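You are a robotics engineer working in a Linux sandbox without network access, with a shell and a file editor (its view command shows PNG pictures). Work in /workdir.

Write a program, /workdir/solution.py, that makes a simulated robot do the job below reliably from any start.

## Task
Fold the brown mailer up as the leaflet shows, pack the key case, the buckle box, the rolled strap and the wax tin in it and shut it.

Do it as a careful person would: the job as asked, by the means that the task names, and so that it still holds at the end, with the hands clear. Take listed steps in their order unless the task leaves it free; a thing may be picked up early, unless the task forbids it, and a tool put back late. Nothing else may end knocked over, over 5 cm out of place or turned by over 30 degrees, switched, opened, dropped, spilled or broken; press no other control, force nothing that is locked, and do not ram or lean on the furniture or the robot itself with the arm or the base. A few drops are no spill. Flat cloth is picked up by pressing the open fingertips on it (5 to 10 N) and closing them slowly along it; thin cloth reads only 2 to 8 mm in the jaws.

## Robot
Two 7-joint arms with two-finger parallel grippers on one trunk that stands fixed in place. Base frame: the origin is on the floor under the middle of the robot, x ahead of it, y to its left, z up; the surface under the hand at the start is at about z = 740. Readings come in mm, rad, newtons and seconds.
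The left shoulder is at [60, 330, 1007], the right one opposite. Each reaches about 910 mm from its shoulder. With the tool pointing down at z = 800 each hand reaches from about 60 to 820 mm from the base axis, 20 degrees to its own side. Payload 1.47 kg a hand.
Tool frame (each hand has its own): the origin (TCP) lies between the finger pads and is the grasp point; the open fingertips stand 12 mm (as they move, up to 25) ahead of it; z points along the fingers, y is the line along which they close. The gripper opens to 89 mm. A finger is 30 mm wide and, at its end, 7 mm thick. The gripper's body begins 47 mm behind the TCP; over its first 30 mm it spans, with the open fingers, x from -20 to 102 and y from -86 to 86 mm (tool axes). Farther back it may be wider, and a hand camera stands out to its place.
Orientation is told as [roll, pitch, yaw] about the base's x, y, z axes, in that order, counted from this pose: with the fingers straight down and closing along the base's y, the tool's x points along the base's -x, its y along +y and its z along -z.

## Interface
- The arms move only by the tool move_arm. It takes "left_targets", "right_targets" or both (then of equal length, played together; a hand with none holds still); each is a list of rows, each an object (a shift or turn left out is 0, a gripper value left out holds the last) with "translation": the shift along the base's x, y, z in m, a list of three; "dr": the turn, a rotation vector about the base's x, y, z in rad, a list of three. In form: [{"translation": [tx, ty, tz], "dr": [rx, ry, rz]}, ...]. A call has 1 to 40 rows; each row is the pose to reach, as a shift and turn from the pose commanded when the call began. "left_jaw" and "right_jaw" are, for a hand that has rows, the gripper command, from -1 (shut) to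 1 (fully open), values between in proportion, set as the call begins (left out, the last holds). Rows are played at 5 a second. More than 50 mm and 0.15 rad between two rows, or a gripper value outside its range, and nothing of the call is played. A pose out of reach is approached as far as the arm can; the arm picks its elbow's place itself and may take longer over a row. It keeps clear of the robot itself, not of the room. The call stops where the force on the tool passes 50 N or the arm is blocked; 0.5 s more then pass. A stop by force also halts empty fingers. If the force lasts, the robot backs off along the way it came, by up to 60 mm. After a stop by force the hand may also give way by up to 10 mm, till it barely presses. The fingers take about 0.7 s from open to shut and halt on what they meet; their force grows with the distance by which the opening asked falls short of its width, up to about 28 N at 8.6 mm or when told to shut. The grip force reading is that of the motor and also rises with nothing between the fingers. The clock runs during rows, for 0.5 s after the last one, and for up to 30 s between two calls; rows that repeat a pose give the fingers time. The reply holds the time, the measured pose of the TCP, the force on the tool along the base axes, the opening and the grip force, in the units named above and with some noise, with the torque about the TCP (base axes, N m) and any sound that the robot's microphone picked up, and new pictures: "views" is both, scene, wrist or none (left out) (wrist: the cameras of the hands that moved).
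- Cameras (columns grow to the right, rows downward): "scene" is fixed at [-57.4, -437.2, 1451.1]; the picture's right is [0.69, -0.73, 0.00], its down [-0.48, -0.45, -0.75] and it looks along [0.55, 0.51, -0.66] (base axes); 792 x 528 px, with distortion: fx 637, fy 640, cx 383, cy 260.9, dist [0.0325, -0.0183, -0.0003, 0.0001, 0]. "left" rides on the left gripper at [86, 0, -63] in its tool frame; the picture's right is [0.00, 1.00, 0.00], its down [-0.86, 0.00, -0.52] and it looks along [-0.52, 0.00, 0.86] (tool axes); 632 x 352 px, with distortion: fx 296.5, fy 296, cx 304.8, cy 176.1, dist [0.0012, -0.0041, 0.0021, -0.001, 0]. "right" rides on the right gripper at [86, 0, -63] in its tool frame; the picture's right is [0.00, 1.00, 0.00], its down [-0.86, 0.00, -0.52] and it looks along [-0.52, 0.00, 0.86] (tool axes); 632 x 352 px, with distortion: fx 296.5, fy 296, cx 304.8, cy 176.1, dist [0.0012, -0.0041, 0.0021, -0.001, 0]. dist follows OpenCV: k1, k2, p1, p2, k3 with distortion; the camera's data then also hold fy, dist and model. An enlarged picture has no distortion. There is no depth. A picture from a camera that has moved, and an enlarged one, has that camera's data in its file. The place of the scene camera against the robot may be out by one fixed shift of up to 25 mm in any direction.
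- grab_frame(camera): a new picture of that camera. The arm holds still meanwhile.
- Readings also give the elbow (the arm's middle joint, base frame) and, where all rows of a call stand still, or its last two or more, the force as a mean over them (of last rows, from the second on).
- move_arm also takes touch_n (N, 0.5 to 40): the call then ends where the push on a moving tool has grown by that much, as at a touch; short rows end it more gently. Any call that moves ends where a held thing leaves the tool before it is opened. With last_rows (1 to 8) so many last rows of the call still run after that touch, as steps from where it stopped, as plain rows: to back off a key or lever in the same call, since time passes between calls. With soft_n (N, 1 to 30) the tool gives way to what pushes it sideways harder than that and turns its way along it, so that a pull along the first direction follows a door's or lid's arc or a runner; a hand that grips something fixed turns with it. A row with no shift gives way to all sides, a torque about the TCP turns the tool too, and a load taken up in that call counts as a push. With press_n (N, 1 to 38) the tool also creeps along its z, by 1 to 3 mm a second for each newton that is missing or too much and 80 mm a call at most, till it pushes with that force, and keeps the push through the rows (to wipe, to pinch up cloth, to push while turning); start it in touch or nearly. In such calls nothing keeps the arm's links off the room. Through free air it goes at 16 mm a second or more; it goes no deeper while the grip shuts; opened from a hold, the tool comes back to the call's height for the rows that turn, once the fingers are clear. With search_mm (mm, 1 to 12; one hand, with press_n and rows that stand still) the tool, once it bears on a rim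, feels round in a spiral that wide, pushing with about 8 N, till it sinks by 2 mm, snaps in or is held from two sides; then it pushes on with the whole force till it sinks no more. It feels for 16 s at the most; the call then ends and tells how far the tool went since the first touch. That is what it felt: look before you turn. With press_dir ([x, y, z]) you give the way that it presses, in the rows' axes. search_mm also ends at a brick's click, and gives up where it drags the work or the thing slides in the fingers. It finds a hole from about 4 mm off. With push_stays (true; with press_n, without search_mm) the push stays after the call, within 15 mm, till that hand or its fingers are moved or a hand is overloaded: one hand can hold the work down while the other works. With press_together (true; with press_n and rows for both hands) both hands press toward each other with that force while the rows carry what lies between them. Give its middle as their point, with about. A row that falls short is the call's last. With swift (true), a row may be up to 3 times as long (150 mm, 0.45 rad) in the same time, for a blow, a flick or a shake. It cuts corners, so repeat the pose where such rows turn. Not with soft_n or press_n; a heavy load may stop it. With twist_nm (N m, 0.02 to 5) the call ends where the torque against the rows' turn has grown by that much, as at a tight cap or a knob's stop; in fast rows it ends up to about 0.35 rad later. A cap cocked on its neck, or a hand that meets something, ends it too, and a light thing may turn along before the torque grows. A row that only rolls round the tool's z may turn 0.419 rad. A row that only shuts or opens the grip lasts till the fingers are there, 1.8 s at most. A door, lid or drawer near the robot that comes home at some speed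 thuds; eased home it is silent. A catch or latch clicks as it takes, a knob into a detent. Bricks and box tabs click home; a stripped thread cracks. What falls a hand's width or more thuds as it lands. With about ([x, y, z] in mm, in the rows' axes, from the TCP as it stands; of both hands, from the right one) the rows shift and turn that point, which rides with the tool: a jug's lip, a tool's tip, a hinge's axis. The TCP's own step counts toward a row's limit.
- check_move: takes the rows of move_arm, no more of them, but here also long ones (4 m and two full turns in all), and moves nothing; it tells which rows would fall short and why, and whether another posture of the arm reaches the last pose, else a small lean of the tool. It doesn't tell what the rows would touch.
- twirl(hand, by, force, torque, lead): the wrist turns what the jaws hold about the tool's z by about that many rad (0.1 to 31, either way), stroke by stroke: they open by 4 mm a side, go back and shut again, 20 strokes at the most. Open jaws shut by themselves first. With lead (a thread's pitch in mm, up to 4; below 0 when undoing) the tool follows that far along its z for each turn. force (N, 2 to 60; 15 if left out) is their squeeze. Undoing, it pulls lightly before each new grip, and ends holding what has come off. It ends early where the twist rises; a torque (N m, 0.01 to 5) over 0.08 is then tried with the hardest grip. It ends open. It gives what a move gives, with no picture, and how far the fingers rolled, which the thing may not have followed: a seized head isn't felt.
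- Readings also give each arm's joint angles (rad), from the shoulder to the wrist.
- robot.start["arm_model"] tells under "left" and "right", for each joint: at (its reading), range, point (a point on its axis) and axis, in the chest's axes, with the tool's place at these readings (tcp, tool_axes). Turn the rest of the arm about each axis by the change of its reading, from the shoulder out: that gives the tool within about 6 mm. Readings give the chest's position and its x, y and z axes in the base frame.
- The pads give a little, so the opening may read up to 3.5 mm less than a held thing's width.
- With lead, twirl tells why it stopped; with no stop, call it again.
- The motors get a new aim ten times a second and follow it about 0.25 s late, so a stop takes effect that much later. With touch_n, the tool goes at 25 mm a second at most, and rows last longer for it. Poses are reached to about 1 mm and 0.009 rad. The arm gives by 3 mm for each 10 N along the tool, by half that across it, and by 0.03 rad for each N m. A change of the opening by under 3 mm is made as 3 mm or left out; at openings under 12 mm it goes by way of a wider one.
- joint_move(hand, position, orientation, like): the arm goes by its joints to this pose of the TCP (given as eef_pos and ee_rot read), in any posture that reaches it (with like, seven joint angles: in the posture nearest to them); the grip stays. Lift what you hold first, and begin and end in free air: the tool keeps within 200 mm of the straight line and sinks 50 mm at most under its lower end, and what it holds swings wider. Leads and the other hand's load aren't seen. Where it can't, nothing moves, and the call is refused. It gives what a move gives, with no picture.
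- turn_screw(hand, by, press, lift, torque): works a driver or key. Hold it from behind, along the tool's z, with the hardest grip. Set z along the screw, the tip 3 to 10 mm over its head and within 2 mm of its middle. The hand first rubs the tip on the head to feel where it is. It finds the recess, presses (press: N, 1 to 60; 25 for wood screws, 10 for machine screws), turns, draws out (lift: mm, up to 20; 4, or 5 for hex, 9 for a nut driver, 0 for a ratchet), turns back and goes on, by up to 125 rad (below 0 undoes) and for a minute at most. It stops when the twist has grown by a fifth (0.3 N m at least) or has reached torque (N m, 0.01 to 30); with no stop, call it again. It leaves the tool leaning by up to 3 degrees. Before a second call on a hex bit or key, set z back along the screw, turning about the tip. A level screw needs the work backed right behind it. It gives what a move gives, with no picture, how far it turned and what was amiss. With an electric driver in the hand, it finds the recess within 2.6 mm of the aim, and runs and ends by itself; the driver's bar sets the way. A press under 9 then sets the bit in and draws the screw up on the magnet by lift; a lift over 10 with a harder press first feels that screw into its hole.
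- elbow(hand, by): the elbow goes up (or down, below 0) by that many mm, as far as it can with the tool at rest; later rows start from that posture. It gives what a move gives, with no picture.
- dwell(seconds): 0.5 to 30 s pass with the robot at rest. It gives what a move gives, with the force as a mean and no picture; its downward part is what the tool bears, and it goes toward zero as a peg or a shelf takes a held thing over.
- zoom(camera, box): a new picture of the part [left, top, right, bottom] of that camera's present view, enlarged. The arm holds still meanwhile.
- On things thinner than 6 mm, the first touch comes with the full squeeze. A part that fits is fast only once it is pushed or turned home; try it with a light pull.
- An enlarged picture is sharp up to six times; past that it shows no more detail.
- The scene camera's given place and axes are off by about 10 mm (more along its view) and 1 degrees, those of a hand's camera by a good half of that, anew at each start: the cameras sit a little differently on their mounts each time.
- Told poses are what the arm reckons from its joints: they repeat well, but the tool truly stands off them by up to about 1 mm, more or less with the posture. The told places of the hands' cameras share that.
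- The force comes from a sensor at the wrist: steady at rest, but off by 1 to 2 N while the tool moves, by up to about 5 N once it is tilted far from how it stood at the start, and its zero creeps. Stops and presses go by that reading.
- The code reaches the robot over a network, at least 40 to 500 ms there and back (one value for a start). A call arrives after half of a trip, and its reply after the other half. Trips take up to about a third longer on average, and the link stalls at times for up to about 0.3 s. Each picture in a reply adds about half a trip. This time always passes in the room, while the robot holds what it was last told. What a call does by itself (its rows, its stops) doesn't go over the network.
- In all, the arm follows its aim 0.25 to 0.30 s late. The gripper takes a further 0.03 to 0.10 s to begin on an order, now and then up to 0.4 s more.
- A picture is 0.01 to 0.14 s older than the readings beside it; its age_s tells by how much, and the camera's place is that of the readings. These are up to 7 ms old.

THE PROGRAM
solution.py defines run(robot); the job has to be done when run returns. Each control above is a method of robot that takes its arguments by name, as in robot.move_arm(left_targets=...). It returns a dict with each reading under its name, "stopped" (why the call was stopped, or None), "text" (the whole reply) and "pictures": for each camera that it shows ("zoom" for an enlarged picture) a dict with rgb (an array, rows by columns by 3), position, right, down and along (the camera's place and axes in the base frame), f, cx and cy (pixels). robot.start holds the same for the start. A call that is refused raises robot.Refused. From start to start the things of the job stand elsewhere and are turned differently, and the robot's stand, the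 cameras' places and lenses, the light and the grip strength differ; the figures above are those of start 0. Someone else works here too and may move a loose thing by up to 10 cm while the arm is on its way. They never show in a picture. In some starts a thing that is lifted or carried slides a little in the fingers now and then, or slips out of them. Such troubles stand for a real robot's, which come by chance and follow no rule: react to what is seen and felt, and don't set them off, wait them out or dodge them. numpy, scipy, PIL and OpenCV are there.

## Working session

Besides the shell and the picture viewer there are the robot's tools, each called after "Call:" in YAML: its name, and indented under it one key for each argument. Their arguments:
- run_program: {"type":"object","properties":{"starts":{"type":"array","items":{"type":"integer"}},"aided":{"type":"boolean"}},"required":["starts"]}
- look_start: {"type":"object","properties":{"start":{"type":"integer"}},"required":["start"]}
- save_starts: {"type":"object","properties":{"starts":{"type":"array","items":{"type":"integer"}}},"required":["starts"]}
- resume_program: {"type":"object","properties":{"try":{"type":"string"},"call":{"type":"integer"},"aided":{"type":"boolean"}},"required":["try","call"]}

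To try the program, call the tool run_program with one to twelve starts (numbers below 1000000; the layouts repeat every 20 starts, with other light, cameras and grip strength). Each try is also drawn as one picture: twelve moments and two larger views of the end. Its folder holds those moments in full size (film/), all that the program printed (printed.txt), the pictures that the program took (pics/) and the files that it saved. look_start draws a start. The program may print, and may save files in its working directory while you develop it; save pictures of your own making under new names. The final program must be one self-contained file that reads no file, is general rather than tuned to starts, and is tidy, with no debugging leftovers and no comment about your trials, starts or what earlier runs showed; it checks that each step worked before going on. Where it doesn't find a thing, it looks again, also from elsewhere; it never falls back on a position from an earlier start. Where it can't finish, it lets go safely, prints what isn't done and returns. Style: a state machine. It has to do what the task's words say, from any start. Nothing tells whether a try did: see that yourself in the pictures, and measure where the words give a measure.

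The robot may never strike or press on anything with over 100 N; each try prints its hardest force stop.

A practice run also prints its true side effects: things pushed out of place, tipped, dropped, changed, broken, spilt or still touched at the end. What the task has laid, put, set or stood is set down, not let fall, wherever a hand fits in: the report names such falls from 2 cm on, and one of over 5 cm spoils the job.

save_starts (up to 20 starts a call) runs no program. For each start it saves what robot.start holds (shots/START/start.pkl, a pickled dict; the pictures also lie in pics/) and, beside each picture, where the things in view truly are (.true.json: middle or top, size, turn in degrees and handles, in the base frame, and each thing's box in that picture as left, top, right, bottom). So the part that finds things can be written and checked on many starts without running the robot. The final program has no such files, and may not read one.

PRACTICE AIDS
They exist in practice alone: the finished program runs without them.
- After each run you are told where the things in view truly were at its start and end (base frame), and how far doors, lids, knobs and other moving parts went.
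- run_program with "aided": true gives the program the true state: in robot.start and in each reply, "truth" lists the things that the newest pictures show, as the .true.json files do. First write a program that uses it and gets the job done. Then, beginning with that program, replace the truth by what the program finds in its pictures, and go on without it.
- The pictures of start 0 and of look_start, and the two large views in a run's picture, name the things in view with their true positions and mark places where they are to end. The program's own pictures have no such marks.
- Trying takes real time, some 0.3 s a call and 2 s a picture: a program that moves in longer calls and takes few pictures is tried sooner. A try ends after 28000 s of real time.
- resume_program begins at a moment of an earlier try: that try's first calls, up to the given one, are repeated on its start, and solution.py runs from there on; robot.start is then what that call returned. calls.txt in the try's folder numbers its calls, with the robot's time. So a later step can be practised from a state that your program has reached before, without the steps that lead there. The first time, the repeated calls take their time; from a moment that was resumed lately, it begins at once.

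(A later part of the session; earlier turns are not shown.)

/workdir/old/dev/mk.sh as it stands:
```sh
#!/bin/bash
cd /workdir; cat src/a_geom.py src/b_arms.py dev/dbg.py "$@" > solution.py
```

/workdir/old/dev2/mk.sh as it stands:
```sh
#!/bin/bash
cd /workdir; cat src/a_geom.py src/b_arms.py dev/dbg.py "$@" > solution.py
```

```bash
cd /workdir; cat dev/mk.sh; cat dev/lk.py; sed -n 1,80p dev/fake.py
```

```text
#!/bin/bash
# mk.sh final | mk.sh [VAR=value ...]
cd /workdir; S="src/a_geom.py src/b_arms.py src/c_vision.py src/d_poses.py src/e_job.py"
if [ "$1" = final ]; then cat $S src/f_main.py > solution.py; else cat $S dev/dbg.py dev/main.py > solution.py; for a in "$@"; do echo "$a" >> solution.py; done; fi
exec(open('/workdir/dev/vis.py').read())
def load(run):
    run=sorted(glob.glob('/workdir/runs/%s*'%run))[-1]; return run,pickle.load(open(run+'/looks.pkl','rb'))['looks']
def picture(run,looks,n):
    views=[l for l in looks if l['kind']=='view']; files=sorted(f for f in glob.glob(run+'/pics/*.png') if not f.split('/')[-1].startswith('000_'))
    i=[l['n'] for l in views].index(n); f=files[i]; assert views[i]['name'] in f.split('/')[-1],(f,views[i]['name'])
    d=json.load(open(f[:-3]+'json')); d['rgb']=np.array(Image.open(f).convert('RGB')); return views[i],d
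def getview(run,looks,n):
    l,d=picture(run,looks,n); v=View(l['name'],d,l['mount']); v.rgb=d['rgb']; return l,v
def sheet(ims,per,name='v'):
    ims=list(ims)
    while len(ims)%per: ims.append(ims[0]*0)
    Image.fromarray(np.vstack([np.hstack(ims[i:i+per]) for i in range(0,len(ims),per)])).save('/workdir/pics/%s.png'%name)
import sys,pickle,json,glob,os
G={}; exec(open('/workdir/solution.py').read(),G); globals().update({k:v for k,v in G.items() if k[:2]!='__'})
COL={'key case':(220,125,85),'buckle box':(220,220,215),'rolled strap':(205,55,78),'wax tin':(55,140,85)}
class Fake:
    class Refused(Exception): pass
    def __init__(s,n):
        s.start=pickle.load(open(f'/workdir/shots/{n}/start.pkl','rb')); D={}
        for f in glob.glob(f'/workdir/shots/{n}/pics/*.true.json'):
            for t in json.load(open(f))['things']: D[t['name']]=t
        s.D=D; s.r=dict(s.start); s.pic=s.r.pop('pictures'); b=D['brown mailer']; s.blank=Mailer((*b['centre'][:2],b['yaw']+90),dict.fromkeys(PANELS,0.))
        s.goods={k:level_pose(*D[k]['centre'][:2],749,D[k]['yaw']) if k in D else level_pose(420+90*i,-300,749,0) for i,k in enumerate(GOODS)}
        s.m={h:ArmModel(s.start,h) for h in HAND}; s.q={h:np.array(s.r[HAND[h]+'_joint angles']) for h in HAND}
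        s.cmd={h:Pose(s.r[HAND[h]+"_eef_pos"],Rotation.from_euler("xyz",s.r[HAND[h]+"_ee_rot"]).as_matrix()@TOOL_DOWN) for h in HAND}; s.trace=[]; s.snaps=[]
    def reply(s,text=''):
        for h in HAND:
            n=HAND[h]; s.r[n+'_eef_pos']=s.cmd[h].p.tolist(); s.r[n+'_ee_rot']=Rotation.from_matrix(s.cmd[h].R@TOOL_DOWN).as_euler('xyz').tolist(); s.r[n+'_joint angles']=s.q[h].tolist()
        s.r['text']=text; return dict(s.r)
    def ik(s,h,goal):
        m=s.m[h]; q=s.q[h]
        for i in range(25):
            t,J=m.forward(q); e=np.append((goal.p-t.p)/300,Rotation.from_matrix(goal.R@t.R.T).as_rotvec())
            if np.linalg.norm(e)<1e-3: break
            d=J.T@np.linalg.solve(J@J.T+1e-3*np.eye(6),e); q=np.clip(q+d*min(1,.2/np.abs(d).max()),m.range[:,0],m.range[:,1])
        s.q[h]=q; return 300*np.linalg.norm(e)
    def move_arm(s,**k):
        text=''; P={h:[s.cmd[h]] for h in HAND}; spy=G['SPY']; j=spy.job
        for h in HAND:
            rows=k.get(HAND[h]+'_targets')
            if not rows: continue
            assert len(rows)<=40; p0=s.cmd[h]; prev=p0; n=len(rows)
            if HAND[h]+'_jaw' in k:
                w=(k[HAND[h]+'_jaw']+1)*44.5
                if w==0: w=GOODS[spy.tag[9:]].width if spy.tag[:4]=='pack' else 9.5 if spy.tag[:4]=='roll' and HAND[h] in spy.tag and s.cmd[h].p[2]<810 else 3 if spy.tag[:8] in('place it','fold the','lift the') and 'ears' not in spy.tag else 0
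                s.r[HAND[h]+'_gripper_width']=w
            for i,r in enumerate(rows):
                g=Pose(p0.p+1000*np.array(r['translation']),Rotation.from_rotvec(r['dr']).as_matrix()@p0.R)
                assert np.linalg.norm(g.p-prev.p)<=50 and Rotation.from_matrix(g.R@prev.R.T).magnitude()<=.15,(i,g.p-prev.p,Rotation.from_matrix(g.R@prev.R.T).magnitude()); prev=g
                P[h].append(g); e=s.ik(h,g); s.trace.append((h,s.q[h].copy(),spy.tag,g))
                if e>3 and not text: text=f"{HAND[h]} arm out of reach row {i} by {e:.0f} q={np.round(s.q[h],2).tolist()}"
            s.cmd[h]=prev
        s.r['t']+=n*.2+.7
        F=j.arms.frame.inverse()
        for i in range(1,n+1): s.snaps.append((spy.n,spy.tag,i,dict(j.mailer.angles) if j.mailer else {},dict(j.unseen),[(F@P[h][min(i,len(P[h])-1)],s.r[HAND[h]+'_gripper_width']) for h in HAND]))
        return s.reply(text)
    def joint_move(s,hand,position,orientation,like):
        h=LEFT if hand=='left' else RIGHT; q0=s.q[h]; s.q[h]=np.array(like); s.cmd[h]=Pose(position,Rotation.from_euler('xyz',orientation).as_matrix()@TOOL_DOWN); e=s.ik(h,s.cmd[h]); s.r['t']+=1.5+np.abs(q0-s.q[h]).max()
        s.trace.append((h,s.q[h].copy(),G['SPY'].tag,s.cmd[h]))
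        return s.reply(f'{hand} arm out of reach {e:.0f}' if e>3 else '')
    def dwell(s,seconds): s.r['t']+=seconds; return s.reply()
    def grab_frame(s,camera):
        p=dict(s.pic[camera]); j=G['SPY'].job; s.r['t']+=.3
        if camera!='scene':
            T=s.cmd[LEFT if camera=='left' else RIGHT]; A=T.R@turn(Y,-31.2)
            p.update(position=T(vec(86,0,-63)),right=A[:,1],down=-A[:,0],along=A[:,2])
            v=View(camera,p); im=np.zeros_like(p['rgb']); im[:]=(66,94,78)
            if 'spares board' in s.D:
                b=s.D['spares board']; im[v.cover([v.project(level_pose(*b['centre'][:2],749,b['yaw'])([(90,95,0),(-90,95,0),(-90,-95,0),(90,-95,0)]))])>0]=(185,156,114)
            im[(j.mailer or s.blank).cover(v)>0]=(170,143,107)
            for k,g in GOODS.items():
                T=j.goods[k] if k in j.packed else s.cmd[RIGHT]@on_good(g).inverse() if j.held==k else s.goods[k]
                im[v.cover([cv2.convexHull(v.project(T(rims(g))).astype(np.float32))[:,0]])>0]=COL[k]
            p['rgb']=im
        return dict(pictures={camera:p})
def patch():
    def bearing(self,side,pose,force): p=Pose(pose.p,pose.R); p.force=force; return p
    Arms.bearing=bearing; mv=Arms.move
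    def move(self,ways,*a,**k):
        self.ff=getattr(self,'ff',{})
        for h,w in ways.items(): self.ff[h]=-getattr(w[-1] if isinstance(w,list) else w,'force',np.zeros(3))
        mv(self,ways,*a,**k)
    Arms.move=move; Arms.force=lambda self,h:self.ff.get(h,np.zeros(3))
    def press(self,h,pose,force): self.move({h:[pose+Z*12,pose+Z*3,pose]},hold=12); self.clicks+=2*(G['SPY'].tag[:4]=='roll' and pose.p[2]>70)
    Arms.press=press
if __name__=='__main__':
    d='/workdir/fake/'+sys.argv[1]; os.makedirs(d,exist_ok=True); os.chdir(d); open('trace.txt','w'); patch()
    f=Fake(int(sys.argv[1])); G['run'](f)
    pickle.dump([(n,t,i,a,u,[((T.p,T.R),w) for T,w in H]) for n,t,i,a,u,H in f.snaps],open('snaps.pkl','wb'))
    for h in HAND:
        Q=np.array([q for k,q,*_ in f.trace if k==h]); print(HAND[h],'min',np.round(Q.min(0),1).tolist(),'max',np.round(Q.max(0),1).tolist())
```

```bash
cd /workdir; cat src/c_vision.py
```

```text
# ---------------------------------------------------------------- seeing

HUES = (-0.315, -0.155), (0.16, -0.27)  # of the green table and the brown card: logarithms of red and blue over green


def white_balance(pictures):
    """The gains for red, green and blue that give the table and the card their own hues in one camera's pictures."""
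    rgb = np.vstack([cv2.blur(picture["rgb"] + 1.0, (3, 3)).reshape(-1, 3) for picture in pictures])
    rgb = rgb[(rgb.sum(1) > 90) & (rgb.max(1) < 250)]
    hues, casts = np.log(rgb[:, ::2] / rgb[:, 1:2]), np.linspace(-0.6, 0.6, 121)
    table, card = (cv2.GaussianBlur(np.histogram2d(*(hues - hue).T, casts)[0], (0, 0), 2) for hue in HUES)
    red, blue = casts[np.array(np.unravel_index(np.argmax(table ** 2 * (card + 1)), table.shape))]
    gains = np.exp(-vec(red, 0, blue))
    return gains / gains.mean()


class View:
    """A picture, its camera and the colour of each pixel as hue shares that hardly change with the light."""

    def __init__(self, name, picture, mount, gains):
        self.name, self.mount = name, mount
        axes = np.column_stack([picture["right"], picture["down"], picture["along"]])
        self.told = Pose(picture["position"], Rotation.from_matrix(axes).as_matrix())
        self.correct(mount)
        self.focus = vec(picture["f"], picture.get("fy", picture["f"]))
        self.middle, self.dist = vec(picture["cx"], picture["cy"]), picture.get("dist", np.zeros(5))
        rgb = cv2.GaussianBlur(np.float32(picture["rgb"] * gains), (0, 0), 0.7)
        red, green, blue = np.moveaxis(rgb, 2, 0)
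        total, self.warmth = red + green + blue + 1, red - green
        self.red, self.yellow, self.light = 100 * self.warmth / total, 100 * (green - blue) / total, total / 260
        self.lit = total > 75
        table = self.lit & (abs(self.red + 10.5) < 6) & (abs(self.yellow - 6) < 7)
        if table.mean() > 0.05:  # the light's colour differs a little from place to place
            self.red -= np.median(self.red[table]) + 10.5
            self.yellow -= np.median(self.yellow[table]) - 6
            self.light /= np.median(self.light[table])
        card = self.lit & (self.red > 2.5) & (self.red < 15) & (self.yellow > 4.5) & (self.yellow < 15)
        table = self.lit & (abs(self.red + 10.5) < 5.5) & (abs(self.yellow - 6) < 5.5)
        self.kind = card.astype(np.float32) - table  # 1 card, -1 table, 0 anything else

    def correct(self, error):
        """Corrects the camera's told place by a shift and a turn in its own axes."""
        self.camera = self.told @ Pose(error[:3], cv2.Rodrigues(np.radians(error[3:]))[0])

    def project(self, points):
        seen = self.camera.inverse()(points)
        flat = np.clip(seen[..., :2] / np.maximum(seen[..., 2:], 5), -6, 6)
        r2 = np.minimum((flat ** 2).sum(-1, keepdims=True), 2)
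        k1, k2, p1, p2, k3 = self.dist
        skew = 2 * flat * (flat @ vec(p2, p1))[..., None] + r2 * vec(p2, p1)
        return (flat * (1 + r2 * (k1 + r2 * (k2 + r2 * k3))) + skew) * self.focus + self.middle

    def outline(self, points):
        return cv2.convexHull(self.project(points).astype(np.float32))[:, 0]

    def cover(self, outlines):
        """The pixels that polygons cover."""
        mask = np.zeros(self.kind.shape, np.uint8)
        for outline in outlines:
            cv2.fillPoly(mask, [np.round(outline * 8).astype(np.int32)], 1, shift=3)
        return mask


def sample(image, pixels):
    pixels = pixels.astype(np.float32)
    return cv2.remap(image, pixels[..., 0], pixels[..., 1], cv2.INTER_LINEAR, borderValue=0)


def climb(score, start, steps, halvings):
    """The values near `start` with the highest score, by steps along each of them in turn."""
    best, top, steps = np.array(start, float), score(np.array(start, float)), np.diag(steps).astype(float)
    for _ in range(halvings + 1):
        gained = True
        while gained:
            gained = False
            for step in (*steps, *-steps):
                while step.any() and (value := score(best + step)) > top:
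                    best, top, gained = best + step, value, True
        steps /= 2
    return best, top


class TableMap:
    """A grid over the table, 4 mm to a cell."""

    CELL = 4.0
    CORNER = vec(60, -560)
    SHAPE = (240, 320)

    @classmethod
    def points(cls, height):
        cells = np.moveaxis(np.indices(cls.SHAPE), 0, -1)
        return np.dstack([cells * cls.CELL + cls.CORNER, np.full(cls.SHAPE, height)])

    @classmethod
    def cells(cls, points):
        """The (column, row) of each point."""
        return ((points[..., :2] - cls.CORNER) / cls.CELL)[..., ::-1]

    @classmethod
    def kinds(cls, views):
        """What each view shows at each cell."""
        return np.array([sample(view.kind, view.project(cls.points(TABLE))) for view in views])

    @classmethod
    def hull(cls, region):
        if not region.any():
            raise Trouble("the table is not to be seen")
        outline = cv2.convexHull(np.argwhere(region)[:, ::-1].astype(np.int32))
        return cv2.fillConvexPoly(np.zeros(cls.SHAPE, np.uint8), outline, 1)

    @classmethod
    def table(cls, views):
        """The cells between those that the views show as table."""
        return cls.hull(cv2.blur(cls.kinds(views).sum(0), (9, 9)) < -0.8)

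    @classmethod
    def peak(cls, values):
        return vec(*np.unravel_index(values.argmax(), values.shape)) * cls.CELL + cls.CORNER


def rim_samples(outline, spacing=7):
    """Points along a panel's outline, and the outward direction at each."""
    corners = np.array([(x, y, 0) for x, y in outline], float)
    ends = np.roll(corners, -1, axis=0)
    way = np.sign(np.cross(corners, ends)[:, 2].sum())
    points, normals = [], []
    for a, b in zip(corners, ends):
        count = int(np.linalg.norm(b - a) / spacing)
        points += [a + (b - a) * (k + 0.5) / count for k in range(count)]
        normals += [way * np.cross(unit(b - a), Z)] * count
    return np.array(points), np.array(normals)


RIMS = {name: rim_samples(panel[3]) for name, panel in PANELS.items()}
FACES = {name: np.array([[(x, y, z) for x, y in panel[3]] for z in (0, CARD)]) for name, panel in PANELS.items()}


class Mailer:
    """Where the mailer is (x, y, yaw) and how far its creases are folded."""

    def __init__(self, place, angles):
        self.place, self.angles = np.array(place, float), dict(angles)
        self.frame = level_pose(*self.place[:2], TABLE, self.place[2])

    def changed(self, angles):
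        return Mailer(self.place, {**self.angles, **angles})

    def moved(self, place):
        return Mailer(place, self.angles)

    def loose(self):
        """The creases that stand free, and by how many degrees each may be off."""
        play = {name: 4 for name, angle in self.angles.items() if abs(angle) > 3}
        if "back" in play or "lid" in play:
            play.update(dict.fromkeys(("back", "lid", "tuck", "left wing", "right wing"), 4))
        for name in HAND.values():
            if self.angles[name + " inner"] > 85:
                play = {crease: off for crease, off in play.items() if not crease.startswith(name) or "wing" in crease}
                play.update(front=1, back=1)
        return play

    @cached_property
    def panels(self):
        return {name: self.frame @ folded(name, self.angles) for name in PANELS}

    def cover(self, view):
        faces = [face for name, pose in self.panels.items() for face in pose(FACES[name])]
        return view.cover(np.split(view.project(np.vstack(faces)), np.cumsum([len(face) for face in faces])[:-1]))

    def overlap(self, views):
        """The card that this shape covers in the pictures less the bare table that it covers, in pixels."""
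        return sum(float(view.kind[self.cover(view) > 0].sum()) for view in views)

    def misfit(self, views):
        """The share of bare table among the pixels that this shape covers, give or take a few mm."""
        nudged = [self.moved(self.place + (x, y, 0)) for x in (-3, 3) for y in (-3, 3)]
        kinds = np.concatenate([view.kind[np.all([shape.cover(view) for shape in nudged], axis=0)] for view in views])
        return (np.sum(kinds < 0) + 100) / (np.sum(kinds != 0) + 100)

    def edges(self, view, reach):
        """Points of the outline against the table: (panel, point in the blank, outward in the picture, pixel seen)."""
        cover, steps, found = self.cover(view).astype(np.float32), np.arange(-reach - 3, reach + 3.1, 0.5), []
        for name, pose in self.panels.items():
            points, normals = RIMS[name]
            eye = pose.inverse()(view.camera.p) - points
            # Where the dark cut edge shows, the outline seems to lie halfway down it.
            points = points + Z * CARD * np.where((eye * normals).sum(1) > 0, 0.5, eye[:, 2] > 0)[:, None]
            pixels = view.project(pose(points))
            along = view.project(pose(points + np.cross(normals, Z))) - pixels
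            out = along[:, ::-1] * vec(1, -1) / (np.linalg.norm(along, axis=1, keepdims=True) + 1e-9)
            covered = sample(cover, pixels[:, None] + out[:, None] * vec(-4, -2, 2, 4)[:, None])
            way = covered @ vec(0.5, 0.5, -0.5, -0.5)
            line = pixels[:, None] + (out * np.sign(way)[:, None])[:, None] * steps[:, None]
            warmth, kind = sample(view.warmth, line), sample(view.kind, line)
            fall = (warmth[:, 3:-9] - warmth[:, 9:-3]) * (kind[:, 1:-11] > 0.5) * (kind[:, 12:] < -0.5)
            for row in np.flatnonzero((np.abs(way) > 0.9) & (fall.max(1) > 8)):
                near = slice(fall[row].argmax() + 2, fall[row].argmax() + 11)
                slope = np.maximum(-np.diff(warmth[row, near]), 0) ** 2
                offset = (steps[near][1:] - 0.5) @ slope / slope.sum()
                normal = out[row] * np.sign(way[row])
                found.append((name, points[row], normal, pixels[row] + normal * offset))
        return found


def fit(mailer, views, mounts=None, reaches=(14, 6, 3, 2)):
    """Fits the mailer's place, its loose creases and, if given, the cameras' `mounts` to the outlines seen.

    Each view may be off a little more, as the arm is. Returns the mailer and how unsure its place is, in mm.
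    """
    loose = mailer.loose()
    cameras, first = list(mounts or ()), 3 + len(loose)
    start = np.concatenate([mailer.place, [mailer.angles[name] for name in loose],
                            np.zeros(6 * len(views) + 6 * len(cameras))])
    doubt = vec(10, 10, 3, *loose.values(), *([0.6] * 3 + [0.1] * 3) * len(views),
                *([5] * 3 + [0.5] * 3) * len(cameras))

    @lru_cache(maxsize=4)
    def shape(*values):
        return mailer.moved(values[:3]).changed(dict(zip(loose, values[3:])))

    def apply(values):
        errors = values[first:].reshape(-1, 6)
        if cameras:
            mounts.update(zip(cameras, errors[len(views):]))
        for view, error in zip(views, errors):
            view.correct(error + (mounts[view.name] if cameras else view.mount))
        return shape(*values[:first])

    def misses(values):
        poses = np.array([np.column_stack([pose.R, pose.p]) for pose in apply(values).panels.values()])
        return np.concatenate([((view.project(np.einsum("nij,nj->ni", poses[panel], points)) - seen) * out).sum(1)
                               for view, panel, points, out, seen in matches])

    values, spread = start.copy(), doubt
    for reach in reaches:
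        matches = []
        for view in views:
            if found := apply(values).edges(view, reach):
                names, points, out, seen = zip(*found)
                matches.append((view, [list(PANELS).index(name) for name in names],
                                np.column_stack([points, np.ones(len(points))]), np.array(out), np.array(seen)))
        if not matches:
            break
        miss = misses(values)
        J = np.column_stack([(misses(values + 0.01 * step) - miss) / 0.01 for step in np.diag(doubt)])
        change = np.zeros(len(values))
        for _ in range(8):
            weight = 1 / (1 + ((miss + J @ change) / (reach / 3)) ** 2)
            covariance = np.linalg.inv(J.T @ (J * weight[:, None]) + np.eye(len(values)))
            change = -covariance @ (J.T @ (miss * weight) + (values - start) / doubt)
        values, spread = values + change * doubt, np.sqrt(np.diag(covariance)) * doubt
    return apply(values), max(spread[:3] * vec(1, 1, 2.5))


def search(mailer, views, step):
    """Slides and turns the mailer's shape to where it covers most card."""
    return mailer.moved(climb(lambda place: mailer.moved(place).overlap(views), mailer.place,
                              (step, step, step / 4), int(np.log2(step / 2)))[0])


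def find_blank(views):
    """The flat blank's rough place, from no more than the pictures."""
    card = np.clip(TableMap.kinds(views).sum(0), -0.3, 1) * TableMap.table(views)
    middle = TableMap.peak(cv2.GaussianBlur(card, (0, 0), 110 / TableMap.CELL))
    flat = dict.fromkeys(PANELS, 0.0)
    guesses = [Mailer((*middle - 57 * vec(cos(yaw), sin(yaw)), yaw), flat) for yaw in range(-180, 180, 15)]
    guesses.sort(key=lambda guess: -guess.overlap(views))
    return max((search(guess, views, 32) for guess in guesses[:3]), key=lambda guess: guess.overlap(views))


class Room:
    """How far each spot on the table is from anything that stands on it, and from its front edge."""

    def __init__(self, views, blank):
        bare = TableMap.kinds(views).min(0) < -0.9
        free = bare.astype(np.uint8)
        for name, pose in blank.panels.items():
            outline = np.round(TableMap.cells(pose(FACES[name][0]))).astype(np.int32)
            cv2.polylines(cv2.fillPoly(free, [outline], 1), [outline], True, 1, 3)
        labels = cv2.connectedComponents(cv2.morphologyEx(free, cv2.MORPH_CLOSE, np.ones((3, 3))))[1]
        self.free = free = labels == labels[tuple(TableMap.cells(blank.frame.p).astype(int)[::-1])]
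        inland = np.cumsum(TableMap.hull(bare & free), axis=0)
        self.clear, self.inland = self.depth(free | (inland < 8)), self.depth(inland > 0)

    @staticmethod
    def depth(region):
        """How deep each cell lies in the region; below zero outside it."""
        inside, outside = (cv2.distanceTransform(part.astype(np.uint8), cv2.DIST_L2, 5) for part in (region, ~region))
        return (inside - outside) * TableMap.CELL

    def around(self, point):
        """How far the table is free round a point."""
        return sample(self.clear, TableMap.cells(point)[None, None])[0, 0]

    def behind(self, view):
        """The pixels that have free table for their backdrop."""
        pixels = np.moveaxis(np.indices(view.kind.shape)[::-1], 0, -1)
        rays = np.dstack([(pixels - view.middle) / view.focus, np.ones(view.kind.shape)]) @ view.camera.R.T
        spots = view.camera.p + rays * (TABLE - view.camera.p[2]) / np.minimum(rays[..., 2:], -0.05)
        return sample(self.free.astype(np.float32), TableMap.cells(spots)) > 0.5

    def choose(self, start, station):
        """The place near the station's own that has the room it needs, also on the way there from `start`."""
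        def lack(depth, place, points):
            cells = TableMap.cells(level_pose(*place[:2], TABLE, place[2])(points))
            return max(0, 15 - sample(depth, cells[None]).min()) ** 2

        def score(place):
            off = (place - station.place) / np.where(place < station.place, station.below, station.above)
            way = sum(lack(self.clear, start + (place - start) * part, station.sweeps) for part in (0.3, 0.5, 0.7))
            return -(off @ off + lack(self.inland, place, station.on_table) + lack(self.clear, place, station.needs)
                     + way / 4)

        return max((climb(score, first, (16, 16, 4), 3) for first in (station.place, start)), key=lambda f: f[1])[0]


def good_pixels(good, view):
    """1 where the picture shows the thing's colour or its print, -1 elsewhere, 0 where it is too dark to tell."""
    mask = cv2.morphologyEx((view.lit & good.colour(view)).astype(np.uint8), cv2.MORPH_OPEN, np.ones((3, 3)))
    for outline in cv2.findContours(mask, cv2.RETR_EXTERNAL, cv2.CHAIN_APPROX_SIMPLE)[0]:
        cv2.fillConvexPoly(mask, cv2.convexHull(outline), 1)
    return np.where(mask, 1, -1.0 * view.lit).astype(np.float32)


def fit_good(good, views, guess, steps):
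    """The pose near `guess` (by x, y, z and yaw) that fits the thing's outlines, and the least share that agrees."""
    pixels, points = [good_pixels(good, view) for view in views], rims(good)

    def covered(values):
        pose = guess @ level_pose(*values)
        for view, image in zip(views, pixels):
            outline = view.outline(pose(points))
            yield image[view.cover([outline]) > 0].sum(), cv2.contourArea(outline) + 1

    steps = vec(*steps) * vec(1, 1, 1, good.length != good.width)
    values = climb(lambda values: sum(hits for hits, _ in covered(values)), np.zeros(4), steps, 4)[0]
    return guess @ level_pose(*values), min(hits / area for hits, area in covered(values))


def round_about(good, pose, view, image):
    """The mean of an image of the view just round a thing."""
    inner, outer = (view.cover([view.outline(pose(rims(good) * vec(size, size, 1)))]) for size in (1.2, 1.7))
    return image[outer > inner].sum() / (np.sum(outer > inner) + 1)


def place_good(good, views, guess):
    """The same for a thing that lies on the board or on the bare table."""
    pose = fit_good(good, views, guess, (8, 8, 0, 8))[0]
    level = TABLE if round_about(good, pose, views[0], views[0].kind) < -0.4 else BOARD
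    return fit_good(good, views, pose + Z * (level - pose.p[2]), (4, 4, 0, 4))


def find_good(good, view, near):
    """The pose of a thing on the table or the board, from one picture of the region `near` it, or None."""
    points, pixels = TableMap.points(BOARD + 15), good_pixels(good, view)
    seen = np.maximum(sample(pixels, view.project(points)), 0) * TableMap.table([view])
    blob = np.subtract(*(cv2.GaussianBlur(seen, (0, 0), size / TableMap.CELL) for size in (12, 30)))
    blob *= np.exp(-(np.linalg.norm(points[..., :2] - near[:2], axis=2) / 300) ** 2)
    for _ in range(3):
        spot = TableMap.peak(blob)
        fits = [place_good(good, [view], level_pose(*spot, BOARD, yaw))
                for yaw in ((0, 60, 120) if good.length != good.width else (0,))]
        pose, share = max(fits, key=lambda f: f[1])
        if share > 0.6 and round_about(good, pose, view, pixels) < -0.6 and np.linalg.norm(pose.p[:2] - spot) < 30:
            return pose
        blob[np.linalg.norm(points[..., :2] - spot, axis=2) < 45] = 0
    return None
```

```bash
cd /workdir; sed -n 1,380p src/e_job.py
```

```text
# ---------------------------------------------------------------- the job

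TABS = {LEFT: 2, RIGHT: 4}  # how many tabs have clicked home once a side is locked


class Job:
    """A state machine: the first state whose aim is not met is the one that runs.

    Each state looks before it touches anything. If the mailer is not as the last state should have left it, or
    something does not feel right, the hands withdraw, the mailer is measured anew and the states take it from there.
    """

    TRIES = 5

    def __init__(self, robot):
        self.robot, self.arms = robot, Arms(robot)
        self.mounts = {name: np.zeros(6) for name in HAND.values()}
        self.surveyed, self.gains = defaultdict(list), {}  # each camera's first pictures, and its white balance
        self.mailer = self.room = None
        self.places = {}  # the place chosen for each station
        self.unseen = {}  # the former angle of each crease that was folded since the last look
        self.goods, self.packed, self.held = {}, set(), None
        self.look_at = vec(470, -210)  # where the search for the goods begins
        self.checked = set()

    def states(self):
        """name: (what it does, whether its aim is met)"""
        def over(least, *creases):
            return self.mailer is not None and all(self.mailer.angles[name] > least for name in creases)

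        def at(station):
            place = self.places.get(id(station))
            return place is not None and (abs(self.mailer.place - place) < (25, 25, 5)).all()

        formed, winged = self.arms.clicks >= TABS[RIGHT], over(80, "left wing", "right wing") and over(30, "lid")
        states = {
            "survey the table": (self.survey, self.room is not None),
            "place the blank": (self.drag, at(FOR_WALLS) or over(6, "back")),
            "raise the back wall": (self.back_wall, over(60, "back")),
            "raise the front wall": (self.front_wall, over(75, "front")),
            "place it for the sides": (partial(self.shift, FOR_SIDES), at(FOR_SIDES) or formed)}
        for side, name in HAND.items():
            ears = name + " front ear", name + " back ear"
            states[f"fold the {name} ears in"] = partial(self.ears, side), over(60, *ears)
        for side, name in HAND.items():
            states[f"lift the {name} side"] = partial(self.lift_side, side), over(9, name + " outer")
        for side, name in HAND.items():
            states[f"roll the {name} side in"] = partial(self.roll_side, side), self.arms.clicks >= TABS[side]
            if side == LEFT:
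                states["tip the lid back"] = self.tip_lid, not over(2, "lid") or "goods" in self.checked
        states["place it for packing"] = partial(self.shift, FOR_LID), at(FOR_LID) or winged
        for name in GOODS:
            states[f"pack the {name}"] = partial(self.pack, name), name in self.packed
        states.update({
            "check the goods": (self.check_goods, "goods" in self.checked),
            "fold the wings in": (self.wings, winged),
            "fold the tuck": (self.crease_tuck, over(35, "tuck")),
            "shut the lid": (self.shut, over(85, "lid") and "lid" in self.checked),
            "check the box": (self.check_box, "box" in self.checked)})
        return states

    def undone(self):
        return [name for name, (_, met) in self.states().items() if not met]

    def run(self):
        tries, lost = Counter(), False
        while (undone := self.undone()) and max(tries.values(), default=0) < self.TRIES:
            state = "recover" if lost else undone[0]
            try:
                (self.recover if lost else self.states()[state][0])()
                tries[state] += state in self.undone()
                lost = False
            except (Trouble, self.robot.Refused) as trouble:
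                print(f"{state}: {trouble}")
                tries[state] += 1
                lost = True
        if undone:
            self.withdraw()
            print("Not done: " + ", ".join(undone))

    # ------------------------------------------------------------ looking

    def view(self, name):
        picture = self.robot.grab_frame(camera=name)["pictures"][name]
        if self.room is None:
            self.surveyed[name].append(picture)
            self.gains[name] = white_balance(self.surveyed[name])
        view = View(name, picture, self.mounts.get(name, np.zeros(6)), self.gains[name])
        for side in (side for side in HAND if HAND[side] == name):
            own = self.arms.base_pose(side)(finger_corners(self.arms.opening(side)))
            view.kind[view.cover(map(view.outline, own)) > 0] = 0  # the fingers mirror the table's green
        if self.room is not None:
            view.kind[(view.kind > 0) & ~self.room.behind(view)] = 0  # other things are brown, too
        if "wax tin" in self.packed:
            tin = self.mailer.frame(rims(GOODS["wax tin"]) * 1.4 + vec(*GOODS["wax tin"].spot[:2], 0))
            view.kind[(view.kind < 0) & (view.cover([view.outline(tin)]) > 0)] = 0  # it is as green as the table
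        return view

    def views(self):
        return [self.view(name) for name in self.mounts]

    def adopt(self, mailer):
        self.mailer = mailer
        self.arms.reframe(mailer.frame)

    def expect(self, angles):
        """Notes how creases should now stand; the next look checks it."""
        self.unseen = {**{name: self.mailer.angles[name] for name in angles}, **self.unseen}
        self.mailer = self.mailer.changed(angles)

    def look(self, views):
        """Measures the mailer, and checks that it has the place and shape expected."""
        mailer, unsure = fit(self.mailer, views)
        if unsure > 2 or mailer.misfit(views) > 0.04 or np.linalg.norm(mailer.frame.p - self.mailer.frame.p) > 20:
            raise Trouble("the mailer is not as expected")
        for name, former in self.unseen.items():
            if mailer.changed({name: former}).overlap(views) > mailer.overlap(views) + 300:
                raise Trouble(f"the {name} crease did not fold")
        self.unseen = {}
        self.adopt(mailer)

    def look_from(self, side, pose):
        self.arms.swing_to(side, pose, pose)
        self.arms.dwell(0.5)
        return self.view(HAND[side])

    def step_aside(self):
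        """Takes the hands up and out to their sides, unless they are high up there already."""
        aims = {side: aim for side, aim in self.arms.aim.items() if aim.p[2] < 260 or side * aim.p[1] < 130}
        if aims:
            self.arms.move({side: [above(aim), aside(side, aim)] for side, aim in aims.items()})

    def overview(self):
        """What the hands see from their posts."""
        self.step_aside()
        return [self.look_from(side, post(side)) for side in HAND]

    def survey(self):
        """Finds the blank, sets the hands' cameras true on its outline and maps the free table."""
        scene = [self.view("scene")]
        middle = find_blank(scene + self.views()).frame(vec(60, 0, 0))
        self.arms.reframe(level_pose(np.clip(middle[0], 440, 520), np.clip(middle[1], 150, 240), TABLE, 15))
        views = [self.look_from(side, post(side)) for side in HAND]
        for side in HAND:
            views.append(self.look_from(side, viewing(np.zeros(3), lean(side * Y, 12), X, 400)))
            views.append(self.look_from(side, viewing(np.zeros(3), lean(side * Y, 8), -side * Y, 440)))
            self.arms.swing_to(side, post(side), post(side))
        mounts = dict(self.mounts)
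        mailer, unsure = fit(find_blank(views[:2]), views, mounts, (14, 12, 5, 2))
        if unsure > 2 or mailer.misfit(views) > 0.04:
            raise Trouble("the blank was not found")
        self.mounts, self.room = mounts, Room(views, mailer)
        self.adopt(mailer)

    def measure(self):
        """Measures the mailer's place and shape anew, from both posts."""
        views = self.overview()
        mailer = max((search(self.mailer.moved(self.mailer.place + (x, y, 0)), views, 16)
                      for x, y in ((0, 0), (70, 0), (-70, 0), (0, 70), (0, -70))), key=lambda m: m.overlap(views))
        for _ in range(2):
            for name in PANELS:
                if name in self.unseen:
                    now = mailer.angles[name]
                    mailer = max((mailer.changed({name: angle}) for angle in (now, *np.arange(-20, 96, 4))),
                                 key=lambda m: m.overlap(views) + 60 * (m.angles[name] == now))
            mailer = search(mailer, views, 4)
        mailer, unsure = fit(mailer, views)
        if unsure > 2 or mailer.misfit(views) > 0.08:
            raise Trouble("the mailer was not found")
        self.unseen = {}
        self.adopt(mailer)

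    def withdraw(self):
        """Lets go and draws both hands back and up."""
        arms = self.arms
        arms.move({side: arms.pose(side) for side in HAND}, step=5, hold=1)
        if self.held:
            self.set_down(arms.aim[RIGHT].p[2] - 20)
        for side in HAND:
            if 1.5 < arms.opening(side) < 25:
                arms.open(side, arms.opening(side) + 12)
        back = {side: aim - aim.R[:, 2] * 45 for side, aim in arms.aim.items() if aim.p[2] < 260}
        if back:
            arms.move(back, step=15)
            arms.move({side: above(pose, 180) for side, pose in back.items()})

    def recover(self):
        if self.mailer is not None:
            self.withdraw()
            self.measure()

    def approach(self, goals, jaws):
        """Looks from afar, takes the hands round the outside to above their goals, looks again and lowers them."""
        arms, views = self.arms, self.overview()
        self.look(views)
        for side, goal in goals.items():
            arms.swing_to(side, aside(side, goal), goal)
        arms.move({side: above(goal) for side, goal in goals.items()}, jaws, hold=1)
        self.look(views + self.views())
        arms.move(goals)

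    # ------------------------------------------------------------ moving the mailer

    def way_to(self, station):
        """Chooses the mailer's place at a station, and gives the way there in its present frame."""
        place = self.places[id(station)] = self.room.choose(self.mailer.place, station)
        goal = self.mailer.frame.inverse() @ self.mailer.moved(place).frame
        return [Pose().towards(goal, part) for part in sweep(0, 1, 0.1)]

    def follow(self, hold):
        """Notes how far the mailer has come with the right hand, which has this hold on it."""
        frame = self.arms.frame @ self.arms.aim[RIGHT] @ hold.inverse()
        self.adopt(self.mailer.moved((*frame.p[:2], frame.yaw)))

    def drag(self):
        """Slides the flat blank along with a fingertip in each of two opposite notches."""
        arms = self.arms
        self.approach({side: in_notch(side, 8, 15) for side in HAND}, {LEFT: 0, RIGHT: 0})
        way = self.way_to(FOR_WALLS)
        arms.move({side: in_notch(side, 8, 5) for side in HAND}, hold=2)
        for side in HAND:
            arms.gauge(side, in_notch(side, 8, 0))
        pushing = {side: in_notch(side, 0.5, -0.4) for side in HAND}  # brushing the table, so as not to ride up
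        arms.move(pushing, step=4, hold=1)
        arms.move({side: [frame @ pose for frame in way] for side, pose in pushing.items()}, step=6, hold=1)
        self.follow(pushing[RIGHT])
        arms.move({side: [in_notch(side, 6, 2), in_notch(side, 6, 60)] for side in HAND}, step=20)

    def shift(self, station):
        """Slides the mailer along by its front wall."""
        arms, grip = self.arms, fingers(vec(-64.5, 30, 30), lean(-X, 1), -Y)
        self.approach({RIGHT: grip + Z * 55}, {RIGHT: 34})
        way = self.way_to(station)
        arms.move({RIGHT: grip}, step=15, hold=1)
        arms.grip([RIGHT], 1.5, 5)
        arms.move({RIGHT: [frame @ grip for frame in way]}, step=10, hold=1)
        self.follow(grip)
        arms.open(RIGHT, 24)
        arms.move({RIGHT: grip + Z * 70})

    # ------------------------------------------------------------ folding

    def pry(self, side, pose, inward, along, squeeze, resistance, last, ease):
        """Lifts a flat panel by the friction of a finger that is pressed against its edge.

        `pose`, `inward` and `along` give, for each angle, the finger's pose, the way it presses and the way it goes.
        """
        arms, off, extra, done = self.arms, pose(0) - inward(0) * 8, 0, 0

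        def wanted(angle):
            return squeeze * np.interp(angle, [18, 40], [1, ease])

        def pushing(angle, down=0):
            force = (wanted(angle) + extra) * inward(angle) + resistance * min(angle / 15, 1) * along(angle)
            return arms.bearing(side, pose(angle) + sunk, force - Z * down)

        def felt(angle):
            return (free - arms.force(side)) @ inward(angle)

        arms.move({side: [off + Z * 10, off + Z * 2]}, step=8, hold=3)
        free = arms.force(side)
        arms.move({side: off - Z * 2}, step=1, hold=3)
        sunk = Z * (arms.pose(side).p[2] - off.p[2])  # where the table really is
        arms.move({side: [off.towards(pose(0), 0.3) + sunk - Z, pushing(0, 2.5), pushing(0, 1)]}, step=4, hold=3)
        for _ in range(4):
            if abs(squeeze - felt(0)) < 0.1 * squeeze:
                break
            extra += np.clip(1.3 * (squeeze - felt(0)), -4, 5)
            arms.move({side: pushing(0, 1)}, step=4, hold=3)
        for stop in sorted({3, 7, 13, 22, 33, last}):
            arms.move({side: [pushing(angle) for angle in sweep(done, stop, 1 if stop < 10 else 2)]}, hold=3)
            if felt(stop) < 1.2:
                raise Trouble("the finger slipped off the edge")
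            extra, done = extra + np.clip(wanted(stop) - felt(stop), -2, 3), stop
        arms.dwell(3)

    def back_wall(self):
        """Pries the lid and the back wall up, then bends the wall past upright so that it stays."""
        arms, edge = self.arms, folded("lid", self.mailer.angles)(vec(235, 0, 0))
        angle = np.degrees(np.arctan2(edge[2], edge[0] - 64))
        floor, flap = standing(-35, 0, vec(-1, -0.3, 0), 25, vec(0.3, 1, 0)), standing(-15, -198, -Y, 15, X)
        start = at_wing_edge(0, 180) + Z * 10 if angle < 3 else behind_lid(angle, 190)
        self.approach({LEFT: start, RIGHT: floor + Z * 14}, {LEFT: PRY_OPENING, RIGHT: 0})
        arms.press(RIGHT, floor, vec(2, 0, -28))
        self.expect({"back": 74, "lid": 6})
        if angle < 3:
            self.pry(LEFT, at_wing_edge, lambda a: -vec(cos(a), 0.3, sin(a)), lambda a: vec(-sin(a), 0, cos(a)),
                     8, 1.5, 33, 0.8)
            angle = 8
            arms.move({LEFT: [at_wing_edge(a, np.interp(a, [8, 16, 30], [182, 172, 170])) for a in sweep(33, angle, 3)]
                       + [behind_lid(angle, 190)]}, hold=1)
        arms.move({LEFT: behind_lid(angle, 172)}, step=6, hold=1)
        arms.move({LEFT: [behind_lid(a) for a in sweep(angle, 106, 3)]}, hold=10)
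        arms.move({LEFT: [behind_lid(a) for a in sweep(106, 38, 6)]})
        arms.move({RIGHT: [floor, floor + Z * 20, floor + vec(-20, -198, 20), flap + Z * 20]}, step=30)
        arms.press(RIGHT, flap, -Z * 28)
        arms.move({LEFT: [behind_lid(a) for a in sweep(38, 138, 3.2)]}, hold=1)
        arms.dwell(5)
        arms.move({LEFT: [behind_lid(a) for a in sweep(138, 60, 6)]}, hold=1)
        arms.move({LEFT: [behind_lid(60), behind_lid(60) + vec(0, 130, 30)], RIGHT: [flap, flap + Z * 60]})

    def front_wall(self):
        """Pries the front wall up, pushes it upright and then presses it far over so that it stays."""
        arms, angle = self.arms, self.mailer.angles["front"]
        floor, flap = standing(8, 84, Y, 33, Y), standing(24, 150, Y, 25, Y)
        first = max(angle - 8, 16)

        def pushing(a, share=1):
            force = vec(np.interp(a, [0, 90, 125], [0, 4, 2]), 0, np.interp(a, [0, 90, 125], [4.5, 0, -4]))
            return arms.bearing(RIGHT, at_front_edge(a, 62, np.interp(a, [20, 100], [13, 10]), 20), share * force)

        def pressing(a, share=1):
            way = unit(vec(sin(a), 0, cos(a) - np.interp(a, [90, 140], [0, 0.6])))
            return arms.bearing(RIGHT, on_front_wall(a), share * np.interp(a, [45, 90, 135, 152], [0, 4, 7, 14]) * way)

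        start = at_front_edge(0, 70) + Z * 10 if angle < 16 else at_front_edge(first, 72, 0, 20)
        self.approach({LEFT: floor + Z * 14, RIGHT: start}, {LEFT: 0, RIGHT: PRY_OPENING})
        self.expect({"front": 89})
        if angle < 16:
            arms.press(LEFT, floor, vec(-6, 0, -30))
            self.pry(RIGHT, at_front_edge, lambda a: vec(cos(a), 0, -sin(a)), lambda a: vec(sin(a), 0, cos(a)),
                     13, 4, 48, 0.85)
            arms.move({RIGHT: [at_front_edge(a, np.interp(a, [20, 34, 48], [70, 61, 59])) for a in sweep(48, 20, 4)]})
        arms.move({RIGHT: at_front_edge(first, 68, 13, 20)}, hold=2)
        arms.move({LEFT: [floor, floor + Z * 14, flap + Z * 14]}, step=25)
        arms.press(LEFT, flap, vec(-2, 0, -30))
        arms.move({RIGHT: [pushing(a) for a in sweep(first, 105, 3)]}, hold=5)
        arms.move({RIGHT: [pushing(a, 0.3) for a in sweep(105, 50, 8)] + [pushing(50, 0) + vec(-25, 0, 45)]})
        arms.move({RIGHT: [pressing(38) + Z * 50, pressing(38) + Z * 45, pressing(38)]}, {RIGHT: 0}, step=15)
        arms.move({RIGHT: [pressing(a) for a in (*sweep(38, 128, 4), *sweep(128, 151, 1.5))]}, hold=1)
        arms.dwell(8)
        arms.move({RIGHT: [pressing(a, 0.3) for a in sweep(151, 70, 5)]}, hold=1)
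        arms.move({RIGHT: [on_front_wall(70), on_front_wall(70) + Z * 70],
                   LEFT: [flap, flap + Z * 15, flap + vec(-20, 90, 60)]})
        self.mailer = self.mailer.changed({"left front ear": -19, "right front ear": -19})

    def ears(self, side):
        """Bends each ear of one side far in, so that it springs back to about square."""
        arms, floor = self.arms, on_floor(-side)
        self.approach({side: on_ear(side, "front", 87, -38, 47, 4) + side * Y * 60, -side: floor + Z * 14},
                      {LEFT: 0, RIGHT: 0})
        arms.press(-side, floor, -Z * 25)
        for wall, wall_angle, start in (("front", 87, (-38, 47, 4)), ("back", 74, (-15, 52, 14))):
            tip = partial(on_ear, side, wall, wall_angle)
            self.expect({f"{HAND[side]} {wall} ear": 80})
            if wall == "back":
                arms.move({side: tip(*start) + side * Y * 75 + Z * 10}, hold=1)
            arms.move({side: tip(*start)}, step=20)
            way = [tip(a, np.interp(a, [0, 40], [47, 42])) for a in sweep(start[0], 143, 5)]
            arms.move({side: way}, step=9, hold=2)
            arms.dwell(4)
            arms.move({side: [tip(a) for a in sweep(143, 55, 10)] + [tip(55) + side * Y * 85]}, hold=1)
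        arms.move({-side: [floor, floor + Z * 15]})

    def lift_side(self, side):
        """Pries a side flap up until it keeps enough of a slope for a finger to get under it."""
        arms, edge, wall = self.arms, partial(at_side_edge, side), astride_front(side)
        over = wall + vec(-6, 0, 80)
        self.approach({side: edge(0) + vec(-8, 0, 12), -side: over}, {side: 0, -side: 34})
        arms.move({-side: [wall.towards(over, 0.25), wall + Z * 1.5]}, step=15, hold=1)
        arms.grip([-side], 1.5, 5)
        twisted = Pose(wall.p, turn(Z, 0.6 * side) @ wall.R)  # against the turn that the prying gives the mailer
        arms.move({-side: arms.bearing(-side, twisted, vec(-3, 0, -21))}, step=5, hold=1)
        self.expect({HAND[side] + " outer": 17})
        self.pry(side, edge, lambda a: X, lambda a: vec(0, -side * sin(a), cos(a)), 8.7, 1.7, 42, 0.9)
        arms.move({side: [arms.bearing(side, edge(a), X * np.interp(a, [18, 30], [0, 5])) for a in sweep(42, 18, 4)]
                   + [edge(18) - X * 10]})
        arms.move({side: edge(18) + vec(-10, side * 60, 0), -side: wall + Z}, step=25, hold=1)
        arms.open(-side, 24)
        arms.move({-side: over})

    def roll_side(self, side):
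        """Raises a side wall, rolls its inner wall over the ears and presses its two tabs into the floor."""
        arms, name, floor = self.arms, HAND[side], on_floor(-side)
        half_rolled, astride = self.mailer.angles[name + " outer"] > 35, rolling(side, 85, 60, 40)
        start, opening = (astride + side * Y * 110, 60) if half_rolled else (under_side(side, 10, 150), 0)
        self.approach({side: start, -side: floor + Z * 14}, {side: opening, -side: 0})
        arms.press(-side, floor, -Z * 25)
        self.expect({name + " outer": 90, name + " top": 88, name + " inner": 92})
```

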